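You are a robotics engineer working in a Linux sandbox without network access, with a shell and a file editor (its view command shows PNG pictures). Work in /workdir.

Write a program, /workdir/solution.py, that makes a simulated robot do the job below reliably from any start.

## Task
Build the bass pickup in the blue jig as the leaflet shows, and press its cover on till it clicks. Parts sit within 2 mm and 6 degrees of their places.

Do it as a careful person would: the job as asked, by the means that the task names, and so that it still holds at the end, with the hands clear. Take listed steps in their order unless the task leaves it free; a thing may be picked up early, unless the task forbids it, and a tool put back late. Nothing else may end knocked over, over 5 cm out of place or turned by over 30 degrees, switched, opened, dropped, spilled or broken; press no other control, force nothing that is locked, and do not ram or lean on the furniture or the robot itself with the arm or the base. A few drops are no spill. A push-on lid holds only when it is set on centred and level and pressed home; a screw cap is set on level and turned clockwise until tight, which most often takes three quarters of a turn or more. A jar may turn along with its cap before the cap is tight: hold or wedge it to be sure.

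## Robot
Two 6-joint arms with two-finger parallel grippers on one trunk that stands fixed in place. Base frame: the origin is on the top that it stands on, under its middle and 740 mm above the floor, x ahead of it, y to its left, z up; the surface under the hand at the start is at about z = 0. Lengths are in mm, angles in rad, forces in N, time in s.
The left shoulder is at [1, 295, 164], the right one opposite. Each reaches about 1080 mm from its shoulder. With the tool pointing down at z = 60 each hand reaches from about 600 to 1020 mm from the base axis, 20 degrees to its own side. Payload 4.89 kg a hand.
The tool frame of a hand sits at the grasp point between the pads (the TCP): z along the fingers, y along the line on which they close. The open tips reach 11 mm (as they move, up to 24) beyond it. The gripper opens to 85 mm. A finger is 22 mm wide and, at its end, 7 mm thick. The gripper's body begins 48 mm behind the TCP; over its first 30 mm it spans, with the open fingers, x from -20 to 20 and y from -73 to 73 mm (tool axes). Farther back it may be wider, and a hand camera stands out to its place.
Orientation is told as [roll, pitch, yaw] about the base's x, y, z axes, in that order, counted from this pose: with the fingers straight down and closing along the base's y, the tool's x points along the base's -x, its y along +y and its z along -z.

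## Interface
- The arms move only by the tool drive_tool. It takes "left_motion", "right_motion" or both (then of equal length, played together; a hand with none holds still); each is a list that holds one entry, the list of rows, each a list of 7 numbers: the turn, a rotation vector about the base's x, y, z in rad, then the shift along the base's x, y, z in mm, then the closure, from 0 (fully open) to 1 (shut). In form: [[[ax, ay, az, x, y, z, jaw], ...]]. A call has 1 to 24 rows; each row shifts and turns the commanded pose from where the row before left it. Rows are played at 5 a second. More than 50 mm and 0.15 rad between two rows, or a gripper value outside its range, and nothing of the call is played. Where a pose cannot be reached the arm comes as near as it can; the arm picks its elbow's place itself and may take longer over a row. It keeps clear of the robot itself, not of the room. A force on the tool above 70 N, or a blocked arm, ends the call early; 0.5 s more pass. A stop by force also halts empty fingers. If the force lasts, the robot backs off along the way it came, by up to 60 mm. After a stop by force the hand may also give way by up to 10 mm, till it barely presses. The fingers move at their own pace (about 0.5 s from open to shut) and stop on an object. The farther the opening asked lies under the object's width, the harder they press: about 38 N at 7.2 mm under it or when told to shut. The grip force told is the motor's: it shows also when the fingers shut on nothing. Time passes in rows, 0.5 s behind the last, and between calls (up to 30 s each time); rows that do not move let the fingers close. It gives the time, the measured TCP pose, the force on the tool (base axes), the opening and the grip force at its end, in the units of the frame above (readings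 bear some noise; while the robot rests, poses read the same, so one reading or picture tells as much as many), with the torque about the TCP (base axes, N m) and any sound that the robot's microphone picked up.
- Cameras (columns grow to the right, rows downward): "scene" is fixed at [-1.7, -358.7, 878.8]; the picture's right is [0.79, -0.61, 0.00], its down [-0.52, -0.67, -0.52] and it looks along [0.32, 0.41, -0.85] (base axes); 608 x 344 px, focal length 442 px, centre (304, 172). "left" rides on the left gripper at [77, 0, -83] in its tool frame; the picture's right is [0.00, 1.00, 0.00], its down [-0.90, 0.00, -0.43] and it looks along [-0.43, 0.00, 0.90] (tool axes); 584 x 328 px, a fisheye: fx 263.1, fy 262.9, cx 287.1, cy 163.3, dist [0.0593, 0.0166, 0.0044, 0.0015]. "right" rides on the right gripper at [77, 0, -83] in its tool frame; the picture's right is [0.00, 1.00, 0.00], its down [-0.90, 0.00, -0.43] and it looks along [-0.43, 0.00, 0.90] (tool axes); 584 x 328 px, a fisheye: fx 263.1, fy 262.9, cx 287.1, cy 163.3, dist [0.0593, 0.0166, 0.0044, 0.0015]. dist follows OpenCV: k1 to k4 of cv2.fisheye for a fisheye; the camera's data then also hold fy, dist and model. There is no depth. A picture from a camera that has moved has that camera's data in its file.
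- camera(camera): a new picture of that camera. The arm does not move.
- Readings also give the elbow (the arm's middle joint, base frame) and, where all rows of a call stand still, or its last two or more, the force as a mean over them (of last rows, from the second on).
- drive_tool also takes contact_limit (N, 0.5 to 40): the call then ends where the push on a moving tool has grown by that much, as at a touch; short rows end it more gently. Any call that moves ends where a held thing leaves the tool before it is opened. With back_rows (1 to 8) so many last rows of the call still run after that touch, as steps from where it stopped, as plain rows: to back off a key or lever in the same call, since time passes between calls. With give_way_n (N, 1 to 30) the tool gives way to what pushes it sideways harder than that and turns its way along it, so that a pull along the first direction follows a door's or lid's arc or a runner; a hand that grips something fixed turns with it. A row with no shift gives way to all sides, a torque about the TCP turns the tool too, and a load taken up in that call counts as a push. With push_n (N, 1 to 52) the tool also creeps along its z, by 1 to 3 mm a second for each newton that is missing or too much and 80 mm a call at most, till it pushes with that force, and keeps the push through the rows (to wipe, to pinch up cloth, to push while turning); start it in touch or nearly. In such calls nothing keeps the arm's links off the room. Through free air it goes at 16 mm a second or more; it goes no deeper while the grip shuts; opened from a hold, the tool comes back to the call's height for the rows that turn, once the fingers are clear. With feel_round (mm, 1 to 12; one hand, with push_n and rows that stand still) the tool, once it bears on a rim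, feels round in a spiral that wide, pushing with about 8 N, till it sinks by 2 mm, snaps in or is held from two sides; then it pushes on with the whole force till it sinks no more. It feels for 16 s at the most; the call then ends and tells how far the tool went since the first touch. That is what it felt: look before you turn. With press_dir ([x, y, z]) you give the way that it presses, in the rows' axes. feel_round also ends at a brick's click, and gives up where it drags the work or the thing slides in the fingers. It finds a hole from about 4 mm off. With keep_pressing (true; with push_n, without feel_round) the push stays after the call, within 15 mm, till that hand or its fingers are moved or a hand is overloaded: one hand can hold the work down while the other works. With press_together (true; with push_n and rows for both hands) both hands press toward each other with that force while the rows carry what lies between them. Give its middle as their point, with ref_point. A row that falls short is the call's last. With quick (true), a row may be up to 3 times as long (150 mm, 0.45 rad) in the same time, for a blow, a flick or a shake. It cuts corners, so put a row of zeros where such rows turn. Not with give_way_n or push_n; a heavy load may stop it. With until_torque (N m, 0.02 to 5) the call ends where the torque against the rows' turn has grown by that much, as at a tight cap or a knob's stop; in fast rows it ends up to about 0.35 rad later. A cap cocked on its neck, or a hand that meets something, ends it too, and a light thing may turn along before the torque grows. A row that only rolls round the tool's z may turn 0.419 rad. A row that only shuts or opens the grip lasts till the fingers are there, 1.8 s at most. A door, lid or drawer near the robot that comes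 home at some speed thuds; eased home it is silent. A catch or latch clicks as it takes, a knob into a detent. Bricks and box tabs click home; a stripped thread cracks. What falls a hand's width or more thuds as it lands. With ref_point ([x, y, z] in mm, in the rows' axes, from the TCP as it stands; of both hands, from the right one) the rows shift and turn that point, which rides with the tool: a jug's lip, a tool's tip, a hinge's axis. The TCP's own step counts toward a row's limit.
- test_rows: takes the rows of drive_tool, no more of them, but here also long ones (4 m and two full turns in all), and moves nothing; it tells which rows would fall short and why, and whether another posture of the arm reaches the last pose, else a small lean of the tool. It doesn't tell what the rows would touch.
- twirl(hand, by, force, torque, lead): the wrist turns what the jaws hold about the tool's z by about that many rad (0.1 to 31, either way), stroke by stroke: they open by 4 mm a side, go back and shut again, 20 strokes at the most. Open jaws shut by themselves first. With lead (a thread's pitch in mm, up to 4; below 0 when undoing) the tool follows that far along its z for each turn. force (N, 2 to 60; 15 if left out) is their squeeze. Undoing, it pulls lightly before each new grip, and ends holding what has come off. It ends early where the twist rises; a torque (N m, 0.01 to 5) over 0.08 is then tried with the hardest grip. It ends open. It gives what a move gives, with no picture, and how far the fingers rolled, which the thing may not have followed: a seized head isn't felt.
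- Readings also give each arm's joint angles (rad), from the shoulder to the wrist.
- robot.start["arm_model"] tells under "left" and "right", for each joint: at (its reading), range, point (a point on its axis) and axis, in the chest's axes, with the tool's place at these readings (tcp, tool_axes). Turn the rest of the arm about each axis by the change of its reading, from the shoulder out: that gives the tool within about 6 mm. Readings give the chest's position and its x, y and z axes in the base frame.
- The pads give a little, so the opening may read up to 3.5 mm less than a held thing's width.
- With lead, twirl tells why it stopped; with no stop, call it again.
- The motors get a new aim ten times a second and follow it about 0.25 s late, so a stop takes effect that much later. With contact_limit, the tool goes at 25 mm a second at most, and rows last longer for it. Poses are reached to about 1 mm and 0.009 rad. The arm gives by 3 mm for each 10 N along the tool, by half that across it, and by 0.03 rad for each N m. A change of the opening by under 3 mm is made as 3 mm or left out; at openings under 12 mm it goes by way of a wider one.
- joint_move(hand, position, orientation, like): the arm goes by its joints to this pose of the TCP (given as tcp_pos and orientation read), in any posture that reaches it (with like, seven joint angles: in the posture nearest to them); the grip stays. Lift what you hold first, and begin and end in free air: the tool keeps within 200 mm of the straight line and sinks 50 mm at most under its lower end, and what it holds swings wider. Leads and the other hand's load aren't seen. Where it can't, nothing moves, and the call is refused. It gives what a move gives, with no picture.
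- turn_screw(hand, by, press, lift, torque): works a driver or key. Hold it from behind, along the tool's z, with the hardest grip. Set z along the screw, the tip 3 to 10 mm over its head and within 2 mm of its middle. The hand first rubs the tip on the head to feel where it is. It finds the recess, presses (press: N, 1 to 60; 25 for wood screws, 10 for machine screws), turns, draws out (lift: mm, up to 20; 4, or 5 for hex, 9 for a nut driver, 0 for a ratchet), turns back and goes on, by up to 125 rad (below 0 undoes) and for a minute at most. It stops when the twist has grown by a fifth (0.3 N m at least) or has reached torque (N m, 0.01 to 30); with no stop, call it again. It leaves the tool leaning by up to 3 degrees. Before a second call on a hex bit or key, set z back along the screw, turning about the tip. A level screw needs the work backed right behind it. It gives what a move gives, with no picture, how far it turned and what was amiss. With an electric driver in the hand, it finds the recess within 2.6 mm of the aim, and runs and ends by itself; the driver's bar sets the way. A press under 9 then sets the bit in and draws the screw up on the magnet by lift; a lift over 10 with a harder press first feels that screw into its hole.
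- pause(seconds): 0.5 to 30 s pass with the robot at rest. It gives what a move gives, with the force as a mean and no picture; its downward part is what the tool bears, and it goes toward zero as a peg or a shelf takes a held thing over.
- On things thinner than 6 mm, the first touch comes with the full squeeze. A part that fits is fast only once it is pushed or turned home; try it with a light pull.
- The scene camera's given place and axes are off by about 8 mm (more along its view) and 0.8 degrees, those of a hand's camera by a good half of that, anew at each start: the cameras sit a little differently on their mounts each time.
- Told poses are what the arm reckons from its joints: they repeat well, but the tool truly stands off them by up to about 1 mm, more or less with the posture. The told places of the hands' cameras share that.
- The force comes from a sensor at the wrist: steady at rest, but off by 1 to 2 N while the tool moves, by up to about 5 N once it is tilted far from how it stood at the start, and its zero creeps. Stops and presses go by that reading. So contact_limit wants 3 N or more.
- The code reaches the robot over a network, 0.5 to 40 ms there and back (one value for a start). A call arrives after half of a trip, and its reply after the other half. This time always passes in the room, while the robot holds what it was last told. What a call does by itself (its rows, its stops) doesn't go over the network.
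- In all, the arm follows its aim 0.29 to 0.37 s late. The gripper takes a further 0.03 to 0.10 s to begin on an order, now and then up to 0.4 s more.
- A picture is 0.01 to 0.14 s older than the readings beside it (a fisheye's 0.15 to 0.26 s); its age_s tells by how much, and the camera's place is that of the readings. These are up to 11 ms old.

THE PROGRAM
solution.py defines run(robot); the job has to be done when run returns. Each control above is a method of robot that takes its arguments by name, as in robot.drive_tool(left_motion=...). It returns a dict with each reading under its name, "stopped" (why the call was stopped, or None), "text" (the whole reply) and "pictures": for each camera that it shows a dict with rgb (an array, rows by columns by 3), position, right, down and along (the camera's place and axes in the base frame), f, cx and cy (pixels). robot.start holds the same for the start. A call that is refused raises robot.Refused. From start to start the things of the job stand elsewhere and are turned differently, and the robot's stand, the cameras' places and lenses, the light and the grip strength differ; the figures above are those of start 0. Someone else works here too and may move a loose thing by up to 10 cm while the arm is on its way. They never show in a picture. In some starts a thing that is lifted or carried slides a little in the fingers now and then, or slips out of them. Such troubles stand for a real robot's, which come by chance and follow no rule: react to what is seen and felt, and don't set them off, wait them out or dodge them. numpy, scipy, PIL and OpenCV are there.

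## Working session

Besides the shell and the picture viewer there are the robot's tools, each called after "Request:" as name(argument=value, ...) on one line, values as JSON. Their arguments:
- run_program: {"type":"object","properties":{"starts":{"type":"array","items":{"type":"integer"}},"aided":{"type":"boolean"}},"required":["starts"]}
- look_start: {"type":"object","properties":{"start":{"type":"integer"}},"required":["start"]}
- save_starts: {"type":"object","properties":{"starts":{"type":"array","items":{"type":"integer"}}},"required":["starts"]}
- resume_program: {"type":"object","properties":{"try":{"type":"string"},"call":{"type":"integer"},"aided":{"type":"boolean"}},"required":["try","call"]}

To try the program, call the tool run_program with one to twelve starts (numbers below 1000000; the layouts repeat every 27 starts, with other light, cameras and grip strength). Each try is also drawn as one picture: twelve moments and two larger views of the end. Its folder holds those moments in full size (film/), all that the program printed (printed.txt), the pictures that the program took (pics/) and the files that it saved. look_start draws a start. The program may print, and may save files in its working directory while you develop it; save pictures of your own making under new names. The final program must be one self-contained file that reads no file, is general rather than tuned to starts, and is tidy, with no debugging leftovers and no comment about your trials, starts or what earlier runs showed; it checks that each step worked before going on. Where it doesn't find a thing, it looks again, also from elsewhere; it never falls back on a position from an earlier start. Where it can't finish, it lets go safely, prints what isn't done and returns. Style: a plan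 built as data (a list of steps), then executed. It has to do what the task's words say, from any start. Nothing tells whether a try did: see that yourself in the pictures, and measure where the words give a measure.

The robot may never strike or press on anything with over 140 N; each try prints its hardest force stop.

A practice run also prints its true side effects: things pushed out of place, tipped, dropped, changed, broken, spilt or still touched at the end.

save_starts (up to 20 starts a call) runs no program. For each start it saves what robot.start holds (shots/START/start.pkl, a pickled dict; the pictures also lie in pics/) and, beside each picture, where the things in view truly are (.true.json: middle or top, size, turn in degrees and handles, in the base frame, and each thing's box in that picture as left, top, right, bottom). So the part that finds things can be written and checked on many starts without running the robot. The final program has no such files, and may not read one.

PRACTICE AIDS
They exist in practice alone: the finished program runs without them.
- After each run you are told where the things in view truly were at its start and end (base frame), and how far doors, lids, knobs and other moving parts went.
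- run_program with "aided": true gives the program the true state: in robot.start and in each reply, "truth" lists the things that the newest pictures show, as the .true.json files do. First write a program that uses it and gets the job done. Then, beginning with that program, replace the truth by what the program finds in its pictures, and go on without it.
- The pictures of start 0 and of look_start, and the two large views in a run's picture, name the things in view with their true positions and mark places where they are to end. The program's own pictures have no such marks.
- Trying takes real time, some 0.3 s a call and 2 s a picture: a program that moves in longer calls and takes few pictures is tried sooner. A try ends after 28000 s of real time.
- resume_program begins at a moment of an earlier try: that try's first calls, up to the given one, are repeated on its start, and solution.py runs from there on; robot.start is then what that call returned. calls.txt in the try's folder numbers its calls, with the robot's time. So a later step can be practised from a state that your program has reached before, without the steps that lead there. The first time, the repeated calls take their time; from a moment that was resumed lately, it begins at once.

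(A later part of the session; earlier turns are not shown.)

View /workdir/v/a.png

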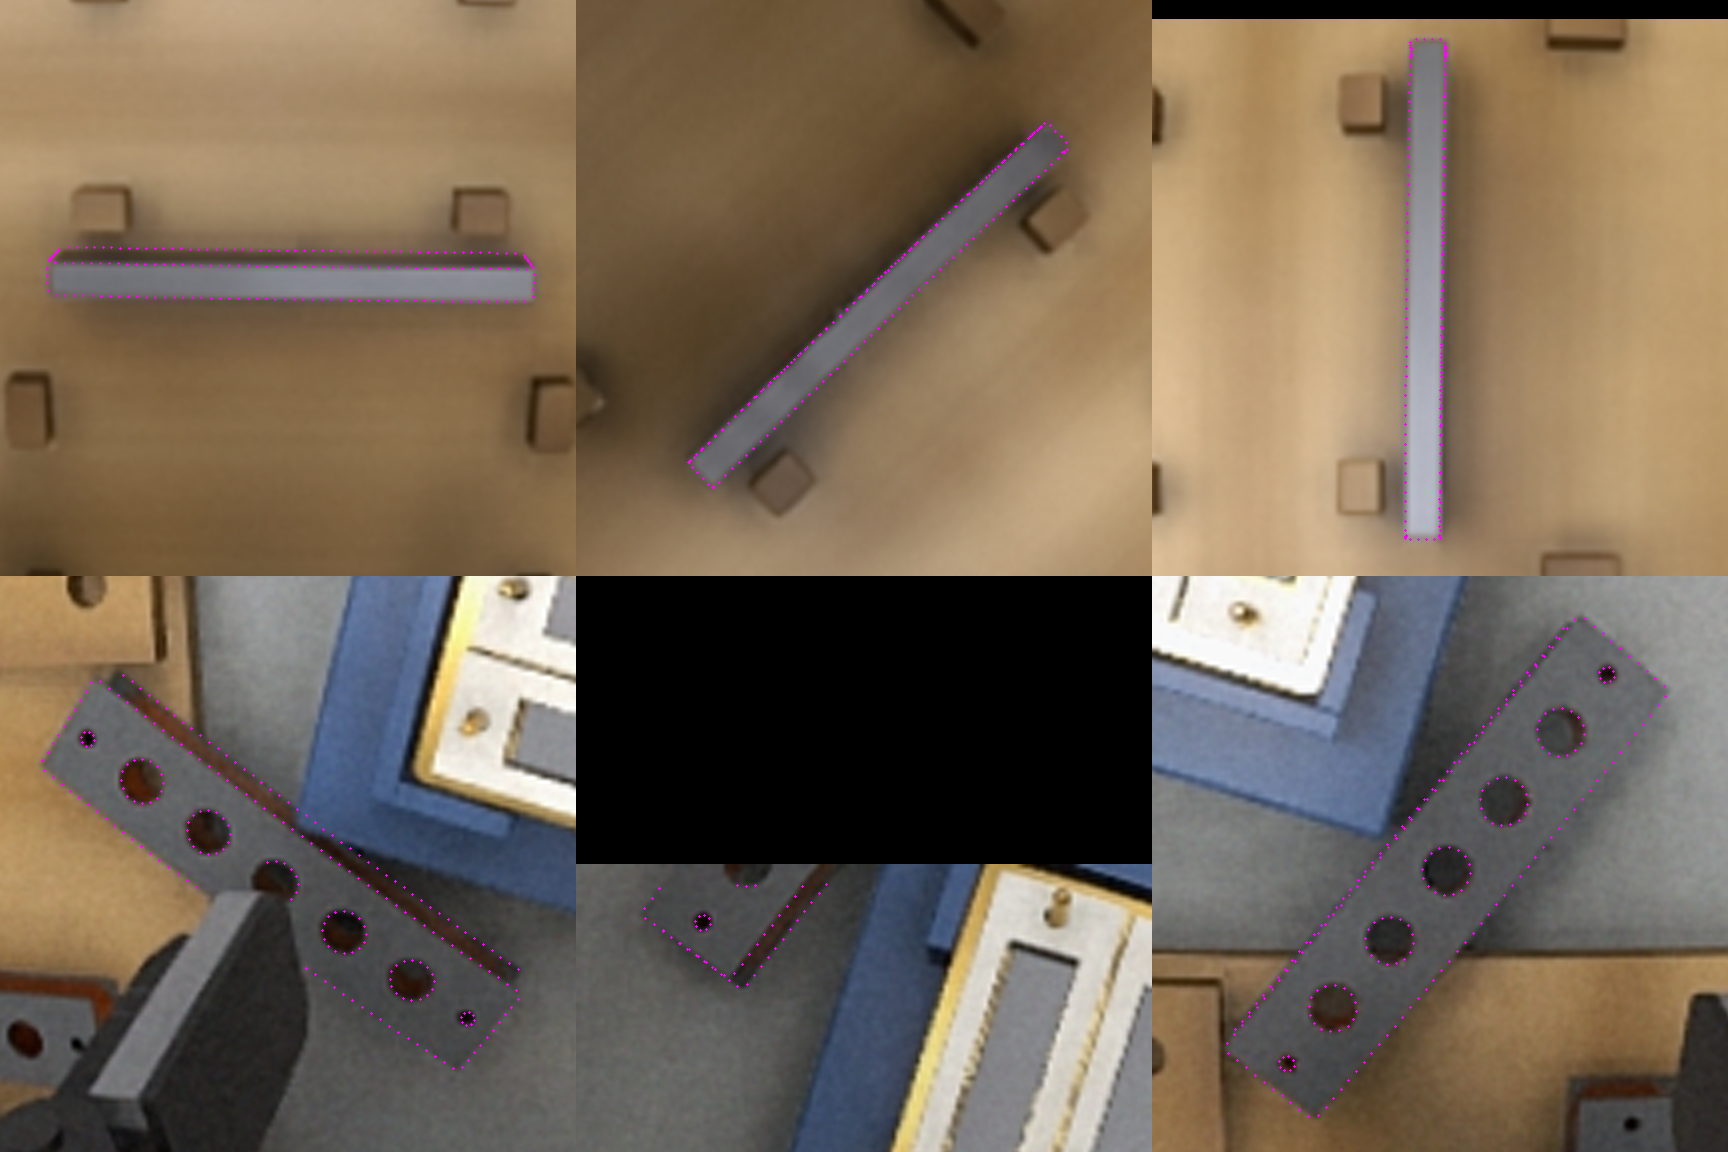

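```bash
cd /workdir && wc -l src/* && cat src/1_shapes.py src/2_vision.py
```

```text
   336 src/1_shapes.py
   399 src/2_vision.py
   264 src/3_motion.py
   258 src/4_finding.py
    84 src/5_grips.py
   208 src/6_scout.py
   392 src/7_job.py
    30 src/8_plan.py
  1971 total
"""Build the bass pickup in its blue jig, in the order of the leaflet, and click its cover on.

Parts are found by fitting their drawings to the edges in the hand cameras' pictures. PLAN, at the
end of this file, lists the steps; each is carried out and checked before the next one begins.

Lengths are in mm and angles in rad. A frame is a 4 x 4 matrix; a pose is the six numbers x, y, z,
roll, pitch, yaw. A part's frame lies in the middle of its underside, x along it and z up. A hand's
frame lies at the TCP with z up the fingers, y along their closing line and the camera toward -x.
"""
import contextlib
import copy
import functools
import itertools
import re
from collections import namedtuple
from dataclasses import dataclass

import cv2
import numpy as np
from numpy.linalg import inv, norm
from scipy import ndimage
from scipy.spatial.transform import Rotation


class Trouble(Exception):
    """Something did not work out; the step that met it may look again and retry."""


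class Stuck(Exception):
    """The job cannot go on."""


# ---------------------------------------------------------------- frames

def frame(x=0.0, y=0.0, z=0.0, roll=0.0, pitch=0.0, yaw=0.0):
    result = np.eye(4)
    result[:3, :3] = Rotation.from_euler("xyz", [roll, pitch, yaw]).as_matrix()
    result[:3, 3] = x, y, z
    return result


def wrap(angle, period=2 * np.pi):
    return (angle + period / 2) % period - period / 2


def pose_of(matrix, near_yaw=0.0):
    roll, pitch, yaw = Rotation.from_matrix(matrix[:3, :3]).as_euler("xyz")
    return np.r_[matrix[:3, 3], roll, pitch, near_yaw + wrap(yaw - near_yaw)]


def yaw_of(matrix):
    return np.arctan2(matrix[1, 0], matrix[0, 0])


def tilt_of(matrix):
    return np.arccos(np.clip(matrix[2, 2], -1, 1))


def levelled(matrix, z=0.0):
    return frame(*matrix[:2, 3], z, yaw=yaw_of(matrix))


def apply(matrix, points):
    """Points (n, 3) carried by one frame or by a stack of frames."""
    return np.asarray(points, float) @ np.swapaxes(matrix[..., :3, :3], -1, -2) + matrix[..., None, :3, 3]


def spot(matrix, point):
    return apply(matrix, [point])[0]


def nudge(step):
    """The frame (or stack of frames) of a shift and a rotation vector."""
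    step = np.asarray(step, float)
    result = np.zeros(step.shape[:-1] + (4, 4))
    result[..., :3, :3] = Rotation.from_rotvec(step[..., 3:]).as_matrix()
    result[..., :3, 3] = step[..., :3]
    result[..., 3, 3] = 1
    return result


def step_between(first, second):
    """The shift and rotation vector that lead from one frame to another, in the first one's axes."""
    change = inv(first) @ second
    return np.r_[change[:3, 3], Rotation.from_matrix(change[:3, :3]).as_rotvec()]


def unit(vectors):
    return vectors / (norm(vectors, axis=-1, keepdims=True) + 1e-12)


def raised(pose, by):
    return pose + [0, 0, by, 0, 0, 0]


# ---------------------------------------------------------------- drawings of the things

TRAY_TOP, RACK_TOP, BLOCK_TOP = 8.0, 12.5, 14.5
PLATE_SEAT, PLATE_THICK, SPACER_THICK, MAGNET_THICK, COIL_THICK, COVER_HIGH = 28.4, 1.8, 6.5, 6.1, 12.7, 22.0
PIN_X, PIN_TOP, PIN_RADIUS, ROW_Y, POLE_PITCH = 51.0, 20.5, 1.3, 12.5, 18.0
POLE_RADIUS, POLE_LONG, POLE_BEVEL = 4.75, 19.0, 0.7
POLE_XS = POLE_PITCH * np.arange(-2, 3)
SIDES = (-1, 1)
RACK_HOLES = np.array([(x, -205 + 32 * k) for x in (-105, -65) for k in range(-2, 3)], float)


def box(x, y, z):
    """A box from its three spans, each a pair of ends or half a width."""
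    return np.array([(-span, span) if np.isscalar(span) else sorted(span) for span in (x, y, z)], float).T


def samples(points, directions):
    """Rows of a point, the edge's direction there and a weight: the samples of one edge err alike,
    so that many count for little more than a few."""
    return np.c_[points, directions, np.full(len(points), 1 / (0.25 + 0.12 * len(points)))]


def line(start, end, spacing=2.5, trim=1.5):
    start, end = np.array(start, float), np.array(end, float)
    length = norm(end - start)
    along = (end - start) / length
    steps = np.linspace(trim, length - trim, max(2, round(length / spacing)))
    return samples(start + steps[:, None] * along, np.tile(along, (len(steps), 1)))


def rim(solid, z, spacing=2.5, trim=1.5):
    (x0, y0, _), (x1, y1, _) = solid
    corners = [(x0, y0, z), (x1, y0, z), (x1, y1, z), (x0, y1, z)]
    return np.vstack([line(corners[k - 1], corners[k], spacing, trim) for k in range(4)])


def ring(x, y, z, radius, count, arc=(0, 2 * np.pi)):
    turn = arc[0] + (np.arange(count) + 0.5) * (arc[1] - arc[0]) / count
    outward = np.c_[np.cos(turn), np.sin(turn), np.zeros(count)]
    return samples((x, y, z) + radius * outward, np.cross((0, 0, 1), outward))


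@dataclass(eq=False)
class Shape:
    name: str
    boxes: list             # what it fills, to tell what it hides and what would touch it
    edges: list = ()        # samples of the edges that show in a picture
    face: list = ()         # lines on its top that show its own colour
    holes: list = ()        # the mouths of its holes for pole pieces
    round: bool = False     # a cylinder about z, whose edges are drawn as seen from +x and above
    kind: object = None     # the usual drawing of the same part

    def __post_init__(self):
        self.boxes, self.kind = np.array(self.boxes), self.kind or self
        self.edges = np.vstack(self.edges) if len(self.edges) else np.zeros((0, 7))
        self.face = np.vstack(self.face)[:, :3] if len(self.face) else np.zeros((0, 3))
        self.low, self.high = self.boxes[:, 0].min(0), self.boxes[:, 1].max(0)


def draw_jig():
    base, pad, top = box(85.1, 50.1, (0, 20)), box(49.9, 18.7, (20, 26.7)), 32.5
    boxes, edges = [base, pad], [rim(base, 20, 3.5, 3), rim(base, 0, 5, 3), rim(pad, pad[1, 2], 4)]
    for end in SIDES:
        boxes.append(box((63.3 * end, 67.7 * end), 34.6, (20, top)))
        edges += [line((63.3 * end, -30.1, z), (63.3 * end, 30.1, z)) for z in (20.5, top)]
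        edges.append(line((67.7 * end, -34.6, top), (67.7 * end, 34.6, top), 4))
        for side in SIDES:
            boxes.append(box((40.6 * end, 63.3 * end), (30.1 * side, 34.6 * side), (20, top)))
            edges += [line((40.6 * end, y * side, z), (63.3 * end, y * side, z), 3)
                      for y in (30.1, 34.6) for z in (20.2, top)]
    return Shape("jig", boxes, edges, [rim(box(77, 43, 0), 20, 12)])


def draw_plate():
    sheet = box(62, 29, (0, PLATE_THICK))
    pins = [box(PIN_RADIUS, PIN_RADIUS, (0, PIN_TOP)) + (PIN_X * end, ROW_Y * side, 0) for end in SIDES for side in SIDES]
    return Shape("baseplate", [sheet] + pins, [rim(sheet, PLATE_THICK, 2, 3)],
                 [rim(box(42, y, 0), PLATE_THICK, 8) for y in (8, 22)])


def draw_spacer():
    top = SPACER_THICK
    whole, slot = box(57, 12, (0, top)), box(44.6, 6.5, (0, top))
    boxes = [box(57, (6.5 * side, 12 * side), (0, top)) for side in SIDES]
    boxes += [box((44.6 * end, 57 * end), 12, (0, top)) for end in SIDES]
    edges = [rim(whole, top), rim(whole, 0, 4), rim(slot, top), rim(slot, 0, 4)]
    edges += [ring(PIN_X * end, 0, top, 1.7, 10) for end in SIDES]
    return Shape("spacer", boxes, edges, [rim(box(47, 9.2, 0), top, 5)])


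def draw_magnet():
    top = MAGNET_THICK
    return Shape("magnet", [box(44, 6, (0, top))], [rim(box(44, 5.8, 0), top, 1.7)], [rim(box(40, 2, 0), top, 5)])


def draw_coil():
    top = COIL_THICK
    whole = box(57, 12, (0, top))
    edges = [rim(whole, top)] + [ring(x, 0, top, 4.8, 16) for x in POLE_XS]
    edges += [ring(PIN_X * end, 0, top, 1.55, 8) for end in SIDES]
    return Shape("coil", [whole], edges, [rim(box(46, 8.5, 0), top, 5)], [(x, 0, top) for x in POLE_XS])


def draw_cover():
    whole = box(61.2, 28.3, (0, COVER_HIGH))
    edges = [rim(whole, COVER_HIGH), rim(whole, 0, 4)]
    edges += [ring(x, ROW_Y * side, COVER_HIGH, 5.45, 12) for x in POLE_XS for side in SIDES]
    return Shape("cover", [whole], edges, [rim(box(50, y, 0), COVER_HIGH, 8) for y in (2, 23)])


def draw_tumbled(shape):
    """A flat part with the edges that show when it leans or stands on its side."""
    edges, (x, y, top) = [shape.edges], shape.high
    if shape in (MAGNET, COIL):
        edges.append(shape.edges * [1, 1, -1, 1, 1, 1, 1] + [0, 0, top, 0, 0, 0, 0])
    if shape in (MAGNET, SPACER, COVER):
        edges += [line((x * end, y * side, 0), (x * end, y * side, top), 1.5, 1) for end in SIDES for side in SIDES]
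    return Shape(shape.name, shape.boxes, edges, [shape.face], kind=shape)


def draw_pole(outline_only=False):
    """Unlike the other parts, a pole piece has its frame in its very middle."""
    half, radius, bevel = POLE_LONG / 2, POLE_RADIUS, POLE_BEVEL
    top = (8, (np.pi - 1.1, np.pi + 1.1)) if outline_only else (20,)
    edges = [ring(0, 0, half - bevel / 2, radius - bevel / 2, *top),
             ring(0, 0, bevel / 2 - half, radius - bevel / 2, 8, (-1.3, 1.3))]
    edges += [line((0, radius * side, -half), (0, radius * side, half), 2.2, 2) for side in SIDES]
    return Shape("pole piece", [box(radius, radius, half)], edges, [ring(0, 0, half, 2, 6)], round=True)


def draw_trays():
    """Both trays, in the bench's frame: midway between them, x away from the robot."""
    trays = [box(135, (120 * side, 290 * side), (-1, TRAY_TOP)) for side in SIDES]
    rack = box((-122, -48), (-284, -126), (0, RACK_TOP))
    edges = [rim(tray, z, 6, 4) for tray in trays for z in (0, TRAY_TOP)]
    edges += [rim(rack, z, 6, 4) for z in (TRAY_TOP, RACK_TOP)]
    edges += [ring(x, y, RACK_TOP, 5.0, 12) for x, y in RACK_HOLES]
    return Shape("trays", trays + [rack], edges, holes=[(x, y, RACK_TOP) for x, y in RACK_HOLES])


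JIG, PLATE, SPACER, MAGNET = draw_jig(), draw_plate(), draw_spacer(), draw_magnet()
COIL, COVER, POLE, TRAYS = draw_coil(), draw_cover(), draw_pole(), draw_trays()
POLE_OUTLINE = draw_pole(outline_only=True)
TUMBLED = {shape: draw_tumbled(shape) for shape in (PLATE, SPACER, MAGNET, COIL, COVER)}

# What stands round the trays, in the bench's frame: the wall, its shelf, the cabinet, the leaflet.
FURNITURE = Shape("furniture", [box((385, 500), 1200, (0, 1200)), box((140, 500), 1200, (545, 640)),
                                box((-600, 115), (-1200, -690), (0, 290))])
LEAFLET = Shape("leaflet", [box((0, 200), 214, (0, 320))])
LEAFLET_FRAME = frame(x=132, pitch=0.5)
BENCH_TOP = Shape("bench", [box(2000, 2000, (-50, 0))])
TRUNK = Shape("trunk", [box((-100, 70), 50, (0, 135))])
ARM_FOOT = Shape("arm's foot", [box(x, y, (0, 90)) for x, y in ((76, 30), (58, 58), (30, 76))])


@dataclass(eq=False)
class Thing:
    shape: Shape
    frame: np.ndarray
    views: list = ()        # close pictures of it where it is now

    @property
    def position(self):
        return self.frame[:3, 3]


def width_of(shape):
    return shape.high[1] - shape.low[1]


def tip_reach(opening):
    """How far the finger tips stand beyond the TCP."""
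    return np.interp(opening, [17, 25, 34, 51, 68, 85], [24.4, 24.2, 23.4, 20.9, 16.8, 11.0])


def finger_boxes(opening):
    half, tip = opening / 2, -tip_reach(opening)
    sections = [(11, (half, half + 7.2), (tip, tip + 38)),
                (8, (half + 7, half + 11), (tip + 10, tip + 38)),
                (8, (half + 7, half + 16), (tip + 24, tip + 38)),
                (20, (max(half - 10, 6), half + 24), (tip + 38, tip + 52)),
                (20, (6, half + 36), (tip + 52, 48)),
                (20, (0, half + 36), (48, 60))]
    return [box(x, np.array(y) * side, z) for x, y, z in sections for side in SIDES]


@functools.cache
def swept_tips(width, opening):
    """Points on the finger tips, both at an opening and shut to a width."""
    points = skin(finger_boxes(width)[:2] + finger_boxes(opening)[:2], 4)
    return points[points[:, 2] < 0]


@functools.cache
def hand_skin(opening):
    """Points on a hand, its camera and its wrist."""
    fingers = finger_boxes(opening)
    body = [box(20, 64 + opening / 9, (48, 90)), box(40, 42, (78, 150)), box((-104, -40), 24, (70, 120))]
    return np.vstack([skin(fingers[:2], 4), skin(fingers[2:6], 7), skin(fingers[6:] + body, 14),
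                      skin([box(42, 42, (150, 280))], 30)])


def skin(boxes, spacing):
    """Points spread over the faces of boxes."""
    points = []
    for low, high in boxes:
        ticks = [np.linspace(a, b, int(np.ceil((b - a) / spacing)) + 1) for a, b in zip(low, high)]
        grid = np.stack(np.meshgrid(*ticks), -1).reshape(-1, 3)
        points.append(grid[((grid == low) | (grid == high)).any(1)])
    return np.vstack(points)


def gaps(points, things, limit=30.0):
    """For each point the distance to the nearest thing, below zero inside one, `limit` at most."""
    result = np.full(len(points), limit)
    for thing in things:
        local = apply(inv(thing.frame), points)
        near = np.flatnonzero(((local > thing.shape.low - limit) & (local < thing.shape.high + limit)).all(1))
        if len(near):
            low, high = thing.shape.boxes[:, 0], thing.shape.boxes[:, 1]
            out = np.maximum(low - local[near, None], local[near, None] - high)
            distance = norm(np.maximum(out, 0), axis=2) + np.minimum(out.max(2), 0)
            result[near] = np.minimum(result[near], distance.min(1))
    return result


def hidden(points, eye, things):
    """Which points lie behind one of the things, seen from the eye."""
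    result = np.zeros(len(points), bool)
    for thing in things:
        back = inv(thing.frame)
        start = apply(back, points)[:, None]
        way = spot(back, eye) - start
        way[abs(way) < 1e-9] = 1e-9
        first = (thing.shape.boxes[:, 0] + 0.2 - start) / way
        second = (thing.shape.boxes[:, 1] - 0.2 - start) / way
        enter, leave = np.minimum(first, second).max(2), np.maximum(first, second).min(2)
        result |= ((enter < leave) & (leave > 0) & (enter < 1)).any(1)
    return result


# ---------------------------------------------------------------- pictures

def camera_frame(picture):
    result = np.eye(4)
    axes = np.array([picture["right"], picture["down"], picture["along"]], float).T
    result[:3, :3] = Rotation.from_matrix(axes).as_matrix()
    result[:3, 3] = picture["position"]
    return result


def tint_of(picture):
    """The colour cast of a camera, from the greys in one of its pictures."""
    logs = np.log(cv2.GaussianBlur(np.asarray(picture["rgb"], np.float32), (0, 0), 1) + 1).reshape(-1, 3)
    logs = logs[(logs.min(1) > 3.5) & (logs.max(1) < 5.5)]
    casts, tint = logs - logs.mean(1, keepdims=True), np.zeros(3, np.float32)
    for radius in (0.25, 0.1, 0.06):
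        tint = np.median(np.vstack([[tint], casts[norm(casts - tint, axis=1) < radius]]), 0)
    return np.exp(tint)


class View:
    """A picture with its lens, its place and the hand that shows in it."""
< truncated lines 369-459 >
...* v) for v in pixel + 4 * side * normal[::-1] * [-1, 1]) for side in SIDES]
                cv2.line(known, *ends, (normal[0] ** 2 - normal[1] ** 2, 2 * normal[0] * normal[1]), 3, shift=4)
        edges = self.edge_map(0) * (1 - cv2.dilate(blind, np.ones((5, 5))))[..., None]
        result = copy.copy(self)
        result.edge_maps = {0: edges * ((unit(edges) * known).sum(2, keepdims=True) < 0.7)}
        return result


def edge_map(rgb):
    """For each pixel an edge's doubled direction, of length 1 for a clear edge and 0 for none."""
    image = cv2.GaussianBlur(np.log(rgb + 25), (0, 0), 0.8)
    across, down = (cv2.Sobel(image, -1, dx, 1 - dx, scale=1 / 8) for dx in (1, 0))
    doubled = np.dstack([(across ** 2 - down ** 2).sum(2), 2 * (across * down).sum(2)])
    return doubled / (norm(doubled, axis=2, keepdims=True) + 0.035 ** 2)


def facing(shape, frames, eye):
    """The frames of a round shape turned about its axis, and end for end, to face the eye."""
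    if not shape.round:
        return frames
    toward = eye - frames[..., :3, 3]
    axis = frames[..., :3, 2] * np.sign((frames[..., :3, 2] * toward).sum(-1, keepdims=True))
    side = unit(np.cross(axis, toward))
    result = frames.copy()
    result[..., :3, :3] = np.stack([np.cross(side, axis), side, axis], -1)
    return result


def trace(view, frames, edges):
    """Edge samples as points in space, as pixels and as unit normals in the picture."""
    points = apply(frames, edges[:, :3])
    pixels = view.project(points)
    along = unit(view.project(apply(frames, edges[:, :3] + 0.1 * edges[:, 3:6])) - pixels)
    return points, pixels, along[..., ::-1] * [-1, 1]


def visible_edges(thing, view, others):
    place = facing(thing.shape, thing.frame, view.eye)
    screens = [other for other in others if other is not thing] + ([] if thing.shape.round else [thing])
    points = apply(place, thing.shape.edges[:, :3])
    shown = view.shows(points, screens)
    if view.outlines_only:
        shown &= ~hidden(2 * points - view.eye, view.eye, [thing])
    return thing.shape.edges[shown], place


def find_edges(view, pixels, normals, reach):
    """How far along each normal the picture's edge lies, and how clear it is (0 to 1)."""
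    offsets = np.arange(-reach - 1, reach + 1.01, 0.25)
    along = normals[:, ::-1] * [-1, 1]
    profile = np.mean([view.sample((pixels + side * along)[:, None] + normals[:, None] * offsets[:, None],
                                   how=cv2.INTER_CUBIC) for side in (-1.2, 0, 1.2)], 0)
    slope, offsets = norm(profile[:, 6:] - profile[:, :-6], axis=2) / 1.5, offsets[3:-3]
    peaks = (slope[:, 1:-1] >= slope[:, :-2]) & (slope[:, 1:-1] > slope[:, 2:])
    merit = peaks * slope[:, 1:-1] * np.exp(-0.5 * (offsets[1:-1] / reach) ** 2)
    best, rows = merit.argmax(1) + 1, np.arange(len(pixels))
    before, top, after = (slope[rows, best + k] for k in (-1, 0, 1))
    fine = np.clip(0.5 * (before - after) / np.minimum(before - 2 * top + after, -1e-6), -1, 1)
    level = top / (norm(profile[rows, best + 3], axis=1) + 60)
    return offsets[best] + 0.25 * fine, np.clip((level - 0.015) / 0.035, 0, 1) * (merit.max(1) > 0)


def crowded(pixels, normals, all_pixels, all_normals):
    """Which samples have a parallel edge so near that the two blur into one."""
    apart = all_pixels[None] - pixels[:, None]
    across = abs((apart * normals[:, None]).sum(2))
    parallel = abs(normals @ all_normals.T) > 0.96
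    return (parallel & (across > 0.5) & (across < 2.4) & (norm(apart, axis=2) < 7)).any(1)


def measure(group, view, others, reach):
    """Compare the drawings of things with a picture: points, their misses in pixels, weights and
    the change of each miss with a shift of its point."""
    traced = []
    for thing in group:
        edges, place = visible_edges(thing, view, [*group, *others])
        traced.append((*trace(view, place, edges), edges[:, 6]))
    points, pixels, normals, shares = (np.concatenate(column) for column in zip(*traced))
    if not len(points):
        return points, np.zeros(0), np.zeros(0), points
    miss, weight = find_edges(view, pixels, normals, reach)
    weight = weight * shares * np.where(crowded(pixels, normals, pixels, normals), 0.3, 1)
    slopes = np.stack([((view.project(points + 0.01 * axis) - pixels) * normals).sum(1) / 0.01
                       for axis in np.eye(3)], 1)
    return points, miss, weight, slopes


def levers(place, points, slopes):
    """How the misses change as the points are nudged in the axes of a frame."""
    return np.hstack([slopes @ place[:3, :3], np.cross(points - place[:3, 3], slopes) @ place[:3, :3]])


def trust(miss, weight, reach):
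    return weight / (1 + (miss / max(0.4, reach / 4)) ** 2)


def fit(group, views, spread, others=(), reaches=(2.5, 2, 1.5, 1.25, 1.25), expected=None):
    """Move things, as one piece, onto the edges in the pictures. `spread` tells how far the first
    may lie from where it is expected, along and about its own axes."""
    lead = group[0]
    expected = lead.frame if expected is None else expected
    stiffness = 1 / np.array(spread, float) ** 2
    for reach in reaches:
        matrix, vector = np.diag(stiffness), stiffness * step_between(lead.frame, expected)
        for view in views:
            points, miss, weight, slopes = measure(group, view, others, reach)
            rows = levers(lead.frame, points, slopes)
            weighted = rows.T * trust(miss, weight, reach)
            matrix, vector = matrix + weighted @ rows, vector + weighted @ miss
        shift(group, lead.frame @ nudge(np.linalg.solve(matrix, vector)))


def shift(group, new_frame):
    """Put the first thing of a group at a new frame and take the others along."""
    change = new_frame @ inv(group[0].frame)
    for thing in group:
        thing.frame = change @ thing.frame


def agreement(group, views, others=(), within=1.0):
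    """The share of the visible edges of things that the pictures bear out to within some pixels, on
    their poorer way: lengthwise or crosswise."""
    found, count = np.zeros(2), np.zeros(2)
    for thing, view in itertools.product(group, views):
        edges, place = visible_edges(thing, view, others)
        if len(edges):
            _, pixels, normals = trace(view, place, edges)
            miss, weight = find_edges(view, pixels, normals, within + 0.5)
            parallel = edge_support(view, pixels[None], normals[None], 0)[0] > 0.1
            found += ((abs(miss) < within) * np.minimum(2 * weight, 1) * parallel) @ edges[:, 3:5] ** 2
            count += (edges[:, 3:5] ** 2).sum(0)
    return (found / np.maximum(count, 0.25 * (group[0].shape.edges[:, 3:5] ** 2).sum(0))).min()


def edge_support(view, pixels, normals, blur):
    doubled = view.sample(pixels, view.edge_map(blur))
    return (doubled[..., 0] * (normals[..., 0] ** 2 - normals[..., 1] ** 2)
            + doubled[..., 1] * 2 * normals[..., 0] * normals[..., 1])


def support(thing, frames, views, others, blur, most=120):
    """For each of many frames near a thing's own, how well its edges would lie on the pictures'."""
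    total = np.zeros(len(frames))
    for view in views:
        edges, _ = visible_edges(thing, view, others)
        if len(edges):
            picked = edges[np.linspace(0, len(edges) - 1, min(most, len(edges))).astype(int)]
            _, pixels, normals = trace(view, facing(thing.shape, frames, view.eye), picked)
            total += edge_support(view, pixels, normals, blur) @ picked[:, 6] * len(edges) / len(picked)
    return total


def home_in(thing, views, spread, others=(), rounds=4, tries=700):
    """Search round a thing's frame, ever more narrowly, for the one that the pictures support best."""
    random = np.random.default_rng(0)
    spread = np.array(spread, float)
    middle, scatter = np.zeros(6), np.diag(spread ** 2)
    for blur in np.geomspace(2.0, 0.7, rounds).round(1):
        steps = random.multivariate_normal(middle, scatter, tries)
        steps[0] = middle
        merit = support(thing, thing.frame @ nudge(steps), views, others, blur)
        best = steps[np.argsort(-merit)[:tries // 35]]
        middle = best[0]
        scatter = (best - middle).T @ (best - middle) / len(best) + np.diag((0.04 * spread) ** 2)
    thing.frame = thing.frame @ nudge(middle)


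def calibrate(arm, views, targets, others, reaches):
    """Find how the camera truly sits on its mount, from views of things that stand on the bench."""
    stiffness = 1 / np.r_[[8, 8, 8, 0.02, 0.02, 0.02], np.tile([20, 20, 0.01, 1e-5, 1e-5, 0.1], len(targets)),
                          np.tile([0.3, 0.3, 0.3, 0.0012, 0.0012, 0.0012], len(views))] ** 2
    for reach in reaches:
        state = np.concatenate([step_between(np.eye(4), arm.mount), np.zeros(6 * len(targets))]
                               + [step_between(np.eye(4), view.slack) for view in views])
        matrix, vector = np.diag(stiffness), -stiffness * state
        for (k, view), (j, target) in itertools.product(enumerate(views), enumerate(targets)):
            points, miss, weight, slopes = measure([target], view, [*targets, *others], reach)
            rows = np.zeros((len(points), len(state) // 6, 6))
            rows[:, 0] = -levers(view.frame, points, slopes)
            rows[:, 1 + j] = levers(target.frame, points, slopes)
            rows[:, 1 + len(targets) + k] = rows[:, 0] * (reach <= 4)
            rows = rows.reshape(len(points), len(state))
            weighted = rows.T * trust(miss, weight, reach)
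            matrix, vector = matrix + weighted @ rows, vector + weighted @ miss
        steps = iter(nudge(np.linalg.solve(matrix, vector).reshape(-1, 6)))
        arm.mount = arm.mount @ next(steps)
        for target in targets:
            target.frame = target.frame @ next(steps)
        for view in views:
            view.slack = view.slack @ next(steps)


class Chart:
    """A level grid, onto which pictures are laid to search them at a true scale."""

    def __init__(self, middle, half, cell):
        self.xs, self.ys = (np.arange(-h, h + cell / 2, cell) + m for m, h in zip(middle, half))
        self.cell = cell

    def points(self, z):
        x, y = np.meshgrid(self.xs, self.ys, indexing="ij")
        return np.dstack([x, y, np.full(x.shape, float(z))])

    def lay(self, view, z, things=()):
        """The picture as it would look from straight above, and where it tells anything."""
        points = self.points(z)
        coarse = points[::4, ::4]
        clear = view.shows(coarse.reshape(-1, 3), things).reshape(coarse.shape[:2])
        clear = np.kron(ndimage.binary_erosion(clear, border_value=1), np.ones((4, 4), bool))
        return view.sample(view.project(points), how=cv2.INTER_CUBIC).clip(0, 255), clear[:len(self.xs), :len(self.ys)]

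    def stamp(self, points, values, size):
        """A square kernel with values put at level offsets from its middle."""
        half = int(size / self.cell) + 2
        kernel = np.zeros((2 * half + 1, 2 * half + 1), np.float32)
        cells = np.round(points[:, :2] / self.cell).astype(int) + half
        np.add.at(kernel, tuple(cells.T), values)
        return kernel

    def peaks(self, merit, least, apart, most):
        """The cells of the highest separate peaks."""
        tops = (merit == ndimage.maximum_filter(merit, 2 * int(apart / self.cell) + 1)) & (merit > least)
        return sorted(zip(*np.nonzero(tops)), key=lambda cell: -merit[cell])[:most]


def slide(image, kernel):
    return cv2.filter2D(image, -1, kernel, borderType=cv2.BORDER_CONSTANT)


def match_outline(shape, view, chart, foot):
    """The likeliest level frames of a shape in one picture, by its top edges. Those that run
    crosswise count as much as those that run lengthwise, however few they are."""
    top = np.bincount(np.round(shape.edges[:, 2]).astype(int)).argmax()
    edges = shape.edges[abs(shape.edges[:, 2] - top) < 1]
    weights = (edges[:, 3:5] ** 2 / (edges[:, 3:5] ** 2).sum(0)).mean(1)
    image, clear = chart.lay(view, foot + top)
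    clear = clear & view.sample(view.project(chart.points(foot + top)), view.edge_map(0)).any(2)
    doubled = cv2.GaussianBlur(edge_map(image) * clear[..., None], (0, 0), 1.0)
    size, yaws, merits = norm(edges[:, :2], axis=1).max(), np.arange(0, np.pi, 0.06), []
    for yaw in yaws:
        points = apply(frame(yaw=yaw), edges[:, :3])
        turn = 2 * (np.arctan2(edges[:, 4], edges[:, 3]) + yaw)
        merits.append(slide(doubled[..., 0], chart.stamp(points, np.cos(turn) * weights, size))
                      - slide(doubled[..., 1], chart.stamp(points, np.sin(turn) * weights, size)))
    merit, best = np.max(merits, 0), np.argmax(merits, 0)
    return [(merit[i, j], frame(chart.xs[i], chart.ys[j], foot, yaw=yaws[best[i, j]]))
            for i, j in chart.peaks(merit, 0.2, 10, 8)]


def find_trays(views):
    """The bench's frame, roughly, from where the pictures show two wooden trays; else None."""
    chart = Chart((380, 0), (330, 750), 5)
    wood, seen = 0, 0
    for view in views:
        image, clear = chart.lay(view, TRAY_TOP)
        red, green, blue = np.moveaxis(np.log(image + 5), 2, 0)
        warm = red - blue - np.percentile((red - blue)[clear], 35) if clear.any() else red * 0
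        wood = wood + clear * ((warm > 0.35) & (green - blue > 0.45 * (red - blue)))
        seen = seen + clear
    vote = (np.minimum(1.5 * wood / np.maximum(seen, 1), 1) - 0.3 * (seen > 0)).astype(np.float32)
    grid = Chart((0, 0), (160, 315), 5).points(TRAY_TOP - 1).reshape(-1, 3)
    gap = gaps(grid, [Thing(TRAYS, np.eye(4))])
    values = np.where(gap < 0, 1.0, np.where(gap < 25, -1.0, 0.0)) / (gap < 0).sum()
    merit = slide(vote, chart.stamp(grid, values, 320))
    merit[chart.xs < 220] = 0
    for i, j in chart.peaks(merit, 0.25, 100, 1):
        return frame(chart.xs[i], chart.ys[j])
    return None


def find_blue_jig(views, chart, screens):
    """The jig's frame, give or take half a turn, from where the pictures show its blue; else None."""
    views = [view.blueness() for view in views]
    blue, seen = 0, 0
    for image, clear in (chart.lay(view, 15, screens) for view in views):
        blue, seen = blue + clear * (image[..., 0] / 127.5 - 1), seen + clear
    vote = (blue / np.maximum(seen, 1)).astype(np.float32)
    grid = Chart((0, 0), (110, 75), chart.cell).points(0).reshape(-1, 3)
    out = (abs(grid[:, :2]) - JIG.high[:2]).max(1)
    margin, around = (out < -2) & (out > -18), (out > 6) & (out < 22)
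    values, yaws = (margin / margin.sum() - around / around.sum()) / 2, np.arange(0, np.pi, 0.06)
    merits = [slide(vote, chart.stamp(apply(frame(yaw=yaw), grid), values, 140)) for yaw in yaws]
    for i, j in chart.peaks(np.max(merits, 0), 0.72, 100, 1):
        jig = Thing(JIG, frame(chart.xs[i], chart.ys[j], yaw=yaws[np.argmax(merits, 0)[i, j]]))
        fit([jig], views, (8, 8, 0.01, 1e-5, 1e-5, 0.08), screens, (12, 8, 6, 4, 3))
        return jig.frame
    return None
```

```bash
cd /workdir && cat src/3_motion.py
```

```text
# ---------------------------------------------------------------- moving the arms

JAW_SPAN = 85.0
ELBOW_MOST = 2.70       # folded farther, an arm meets its own shoulder
WORK_HIGH = 215.0       # up to this height of the TCP, a wrist passes under the shelf
UNSEEN_TOP = 42.0       # loose parts that were not noticed stay below this


class Arm:
    """One arm: its joints, its camera, where it was last told to be and what it holds."""

    def __init__(self, name, start):
        self.name = name
        model = start["arm_model"][name]
        chest = frame(*start["chest position"])
        chest[:3, :3] = np.array(start["chest axes"]).T
        joints = [k for k, axis in enumerate(model["axis"]) if any(axis)]
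        self.rest, self.range = np.array(model["at"])[joints], np.array(model["range"])[joints]
        self.range[2, 1] = min(self.range[2, 1], ELBOW_MOST + 0.05)
        self.points = apply(chest, np.array(model["point"])[joints])
        self.axes = unit(np.array(model["axis"])[joints]) @ chest[:3, :3].T
        self.rest_hand = frame(*model["tcp"])
        self.rest_hand[:3, :3] = Rotation.from_matrix(np.array(model["tool_axes"]).T * [-1, 1, -1]).as_matrix()
        self.rest_hand = chest @ self.rest_hand
        self.aim = np.r_[start[name + "_tcp_pos"], start[name + "_orientation"]]
        self.opening = JAW_SPAN
        self.camera = inv(frame(*self.aim)) @ camera_frame(start["pictures"][name])
        self.tint, self.pictures = tint_of(start["pictures"][name]), 1
        self.mount, self.calibrated, self.parked = np.eye(4), False, False
        self.held, self.span = None, 0.0        # what it holds, and how wide that is
        self.grip = self.taken = np.eye(4)      # the held thing in the hand's frame: now and as taken
        self.middle = 0.0       # where along the hand's y its camera sees the pads meet

    def forward(self, angles):
        """The joints' points and axes, and the hand's frame."""
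        turns = Rotation.from_rotvec(self.axes * (angles - self.rest)[:, None]).as_matrix()
        turn, offset, points, axes = np.eye(3), np.zeros(3), [], []
        for point, axis, own in zip(self.points, self.axes, turns):
            points.append(turn @ point + offset)
            axes.append(turn @ axis)
            turn = turn @ own
            offset = points[-1] - turn @ point
        hand = np.eye(4)
        hand[:3, :3], hand[:3, 3] = turn, offset
        return np.array(points), np.array(axes), hand @ self.rest_hand

    def solve(self, pose):
        """The joint angles for a pose, with its yaw taken as it is wound; None if out of range."""
        goal, angles = frame(*pose), self.rest.copy()
        wrist, rest_wrist = (spot(hand, (0, 0, 240)) - self.points[0] for hand in (goal, self.rest_hand))
        swing = wrap(np.arctan2(wrist[1], wrist[0]) - np.arctan2(rest_wrist[1], rest_wrist[0]))
        angles[0] += swing * self.axes[0, 2]
        angles[-1] += (pose[5] - yaw_of(self.rest_hand) - swing) * self.axes[-1, 2]
        for _ in range(25):
            points, axes, hand = self.forward(angles)
            turn = Rotation.from_matrix(goal[:3, :3] @ hand[:3, :3].T).as_rotvec()
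            error = np.r_[goal[:3, 3] - hand[:3, 3], 200 * turn]
            if norm(error) < 1:
                return angles if self.leeway(angles) > 0.05 else None
            rows = np.hstack([np.cross(axes, hand[:3, 3] - points), 200 * axes]).T
            change = np.linalg.solve(rows.T @ rows + 100 * np.eye(6), rows.T @ error)
            angles = angles + change / max(1, abs(change).max() / 0.4)
        return None

    def leeway(self, angles):
        """How far the joints are from their ends, and the elbow and wrist from lying straight."""
        return min((angles - self.range[:, 0]).min(), (self.range[:, 1] - angles).min(),
                   angles[2] - 0.3, abs(np.sin(angles[4])) - 0.25)

    def links(self, angles):
        """Points along the forearm and the wrist, which are some 60 mm thick round them."""
        points, axes, hand = self.forward(angles)
        elbow, first, second, third = points[2:]
        chain = [elbow, first, second, second + axes[4] * ((third - second) @ axes[4]), spot(hand, (0, 0, 190))]
        return np.vstack([np.linspace(a, b, 6) for a, b in zip(chain, chain[1:])])

    def skin(self, opening):
        """Points on the hand and on what it holds, in the hand's frame."""
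        held = [apply(self.grip, skin(self.held.shape.boxes, 8))] if self.held else []
        return np.vstack([hand_skin(opening)] + held)


def between(first, second, step, turn):
    """Poses from the first (left out) to the second, no farther apart than a step and a turn."""
    change = second - first
    count = max(1, int(np.ceil(max(norm(change[:3]) / step, abs(change[3:]).sum() / turn))))
    return [first + change * k / count for k in range(1, count + 1)]


def rows_through(poses, opening):
    rows = []
    for first, second in zip(poses, poses[1:]):
        turn = Rotation.from_euler("xyz", second[3:]) * Rotation.from_euler("xyz", first[3:]).inv()
        turn = turn.as_rotvec() * (abs(second[3:] - first[3:]).max() > 1e-9)
        rows.append([*map(float, turn), *map(float, second[:3] - first[:3]), 1 - float(opening) / JAW_SPAN])
    return rows


class Rig:
    """The robot, and the room as far as it is known: plans ways through it and drives them."""

    def __init__(self, robot):
        self.robot, self.reading = robot, robot.start
        self.arms = {name: Arm(name, robot.start) for name in ("right", "left")}
        self.bench = self.leaflet = None
        self.body = [Thing(TRUNK, np.eye(4))] + [Thing(ARM_FOOT, frame(*arm.points[0, :2])) for arm in self.arms.values()]
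        self.room = []
        self.loose = []
        self.clicked = False

    def set_bench(self, place):
        self.bench, self.leaflet = Thing(TRAYS, place), Thing(LEAFLET, place @ LEAFLET_FRAME)
        self.room = [self.bench, self.leaflet, Thing(FURNITURE, place), Thing(BENCH_TOP, place)]

    def obstacles(self, *but):
        held = [arm.held for arm in self.arms.values()]
        return [thing for thing in self.room + self.body + self.loose if thing not in but and thing not in held]

    def pose(self, arm):
        told = frame(*self.reading[arm.name + "_tcp_pos"], *self.reading[arm.name + "_orientation"])
        return pose_of(told, arm.aim[5])

    def force(self, arm):
        return np.array(self.reading[arm.name + "_contact_force"])

    def width(self, arm):
        return self.reading[arm.name + "_width"]

    def drive(self, arm, *goals, step=45.0, turn=0.14, opening=None, settle=0, **options):
        """Go straight from goal to goal. Tells whether the way was gone to its end."""
        arm.opening = arm.opening if opening is None else float(np.clip(opening, 0, JAW_SPAN))
        arm.parked = False
        poses = [arm.aim]
        for goal in goals:
            poses += between(poses[-1], np.array(goal, float), step, turn)
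        poses += [poses[-1]] * settle
        while len(poses) > 1:
            part, poses = poses[:25], poses[24:]
            self.reading = self.robot.drive_tool(**{arm.name + "_motion": [rows_through(part, arm.opening)]},
                                                 **options)
            self.clicked |= bool(re.search("heard:.*(snap|click)", self.reading["text"]))
            reached, stopped = self.pose(arm), self.reading["stopped"] or ""
            if arm.held:
                arm.held.frame = frame(*reached) @ arm.grip
                if "left the tool" in stopped or self.width(arm) < arm.span - 4.5:
                    arm.aim, name, arm.held = reached, arm.held.shape.name, None
                    raise Trouble(f"the {name} slipped out of the fingers")
            if "row's line" in stopped:
                dense = np.vstack([np.linspace(a, b, 200) for a, b in zip(part, part[1:])])
                arm.aim = dense[norm((dense - reached) * [1, 1, 1, 50, 50, 50], axis=1).argmin()]
                return False
            if stopped or "out of reach" in self.reading["text"] or "push_n" in options:
                arm.aim = reached
                return False
            arm.aim = part[-1].copy()
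            if norm(self.force(arm)) < 2:
                arm.aim += 0.3 * (reached - part[-1])
        return True

    def creep(self, arm, *goals, force=4.0, step=1.5, settle=1):
        """Go slowly from goal to goal. Tells whether the hand met no such force."""
        return self.drive(arm, *goals, step=step, contact_limit=force, settle=settle)

    def set_opening(self, arm, opening):
        self.drive(arm, arm.aim, opening=opening)

    def look(self, arm):
        """Take a picture. Where the camera is told to ride on the hand is averaged over all of them."""
        picture = self.robot.camera(camera=arm.name)["pictures"][arm.name]
        arm.pictures += 1
        change = step_between(frame(*self.pose(arm)) @ arm.camera, camera_frame(picture))
        arm.camera = arm.camera @ nudge(change / arm.pictures)
        return View(picture, arm, self.width(arm))

    def clearance(self, points, poses, things):
        return gaps(np.vstack([apply(frame(*pose), points) for pose in poses]), things).min()

    def reaches(self, arm, pose):
        """Whether the joints allow a pose with the forearm and wrist clear of the room."""
        angles = arm.solve(pose)
        return angles is not None and gaps(arm.links(angles), self.room, 80.0).min() > 68

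    def short_rows(self, arm, poses):
        """The rows of a way that the robot itself finds out of reach, counted back from the last."""
        rows = rows_through([arm.aim] + list(poses), arm.opening)
        try:
            text = self.robot.test_rows(**{arm.name + "_motion": [rows]})["text"]
        except self.robot.Refused:
            return [len(rows)]
        listed = re.search(r"short: row ([\d, ]+)", text)
        return [len(rows) - int(row) for row in re.findall(r"\d+", listed[1])] if listed else [len(rows)] * ("short" in text)

    def route(self, arm, goal, opening, then=()):
        """A free way to a goal: up, across (if need be by the middle of the bench) and down."""
        points, things = arm.skin(max(opening, self.width(arm))), self.obstacles()
        if not all(self.reaches(arm, pose) for pose in (goal, *then)):
            return None
        middle = (arm.aim + goal) / 2
        hub = np.r_[self.bench.position[0] + 10, middle[1], 0, 0, 0, middle[5]]
        for height, vias in itertools.product((0, 95, 130, 170, WORK_HIGH), ([], [hub])):
            ends = [np.r_[pose[:2], max(pose[2], height), pose[3:]] for pose in (arm.aim, goal)]
            level = ends[:1] + [raised(via, (ends[0][2] + ends[1][2]) / 2) for via in vias] + ends[1:]
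            across = [pose for a, b in zip(level, level[1:]) for pose in between(a, b, 25, 0.2)]
            lowest = min(apply(frame(*pose), points)[:, 2].min() for pose in ends + across)
            if lowest < UNSEEN_TOP or self.clearance(points, across, things) < 10:
                continue
            if self.clearance(arm.skin(opening), between(ends[1], goal, 15, 1), things) < 1:
                return None
            if not all(self.reaches(arm, pose) for pose in across[::2]):
                continue
            way = [pose for pose, before in zip(level + [goal], [arm.aim] + level) if norm(pose - before) > 1e-6] or [goal]
            poses = [arm.aim] + way + list(then)
            short = self.short_rows(arm, [pose for a, b in zip(poses, poses[1:]) for pose in between(a, b, 200, 0.7)])
            if not short:
                return way
            if min(short) <= len(then):
                return None
        return None

    def travel(self, arm, goal, opening=None, then=()):
        """Go to a goal by a free way, if there is one that also allows the poses after it."""
        opening = arm.opening if opening is None else opening
        self.park(next(other for other in self.arms.values() if other is not arm))
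        if arm.aim[2] > WORK_HIGH + 80:
            self.drive(arm, np.r_[arm.aim[:2], WORK_HIGH, arm.aim[3:]])
        way = self.route(arm, goal, self.width(arm) if arm.held else opening, then)
        if way is None:
            return False
        if not self.drive(arm, *way, opening=opening, step=35 if arm.held else 48, settle=2):
            raise Trouble(f"the {arm.name} arm was stopped on its way")
        return True

    def park(self, arm):
        """Lift an arm high up before its own shoulder, where the other one can pass under it."""
        if arm.parked:
            return
        base = arm.points[0]
        goal = np.array([base[0] + 255, base[1] - 135 * np.sign(base[1]), 500, 0, 0, 0])
        near = np.r_[goal[:2], max(arm.aim[2], WORK_HIGH), goal[3:]]
        way = self.route(arm, near, self.width(arm)) if self.room and arm.aim[2] < WORK_HIGH else None
        if not self.drive(arm, *(way or [np.r_[arm.aim[:2], near[2], arm.aim[3:]], near]), goal):
            raise Trouble(f"the {arm.name} arm could not be parked")
        arm.parked = True

    def windings(self, arm, place):
        """The poses of a hand's frame, one for each way to wind the wrist to it."""
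        pose = pose_of(place)
        return [pose + [0, 0, 0, 0, 0, turns * 2 * np.pi] for turns in (-1, 0, 1)
                if abs(pose[5] + turns * 2 * np.pi) < 4.7]

    def face(self, arm, point, distance, yaw, pitch):
        """Bring a point into the free part of the camera's picture, as nearly in the way asked as
        the room allows. Tells whether it allows any way."""
        choices = sorted(itertools.product(np.arange(-4, 5) * np.pi / 4, (0, -0.25, 0.3, -0.55, 0.6), (1, 1.25, 1.6)),
                         key=lambda c: 0.5 * abs(c[0]) + 2 * abs(c[1]) + 2.5 * (c[2] - 1))
        opening = arm.opening if arm.held else JAW_SPAN
        points = arm.skin(opening)
        for turn, lean, farther in choices:
            place = frame(*point, pitch=pitch + lean, yaw=yaw + turn)
            place = place @ frame(*(-arm.camera[:3, 3] - distance * farther * np.array([0.247, 0, -0.969])))
            for pose in sorted(self.windings(arm, place), key=lambda p: abs(p[5] - arm.aim[5])):
                if self.clearance(points, [pose], self.obstacles()) > 12 and self.travel(arm, pose, opening):
                    return True
        return False
```

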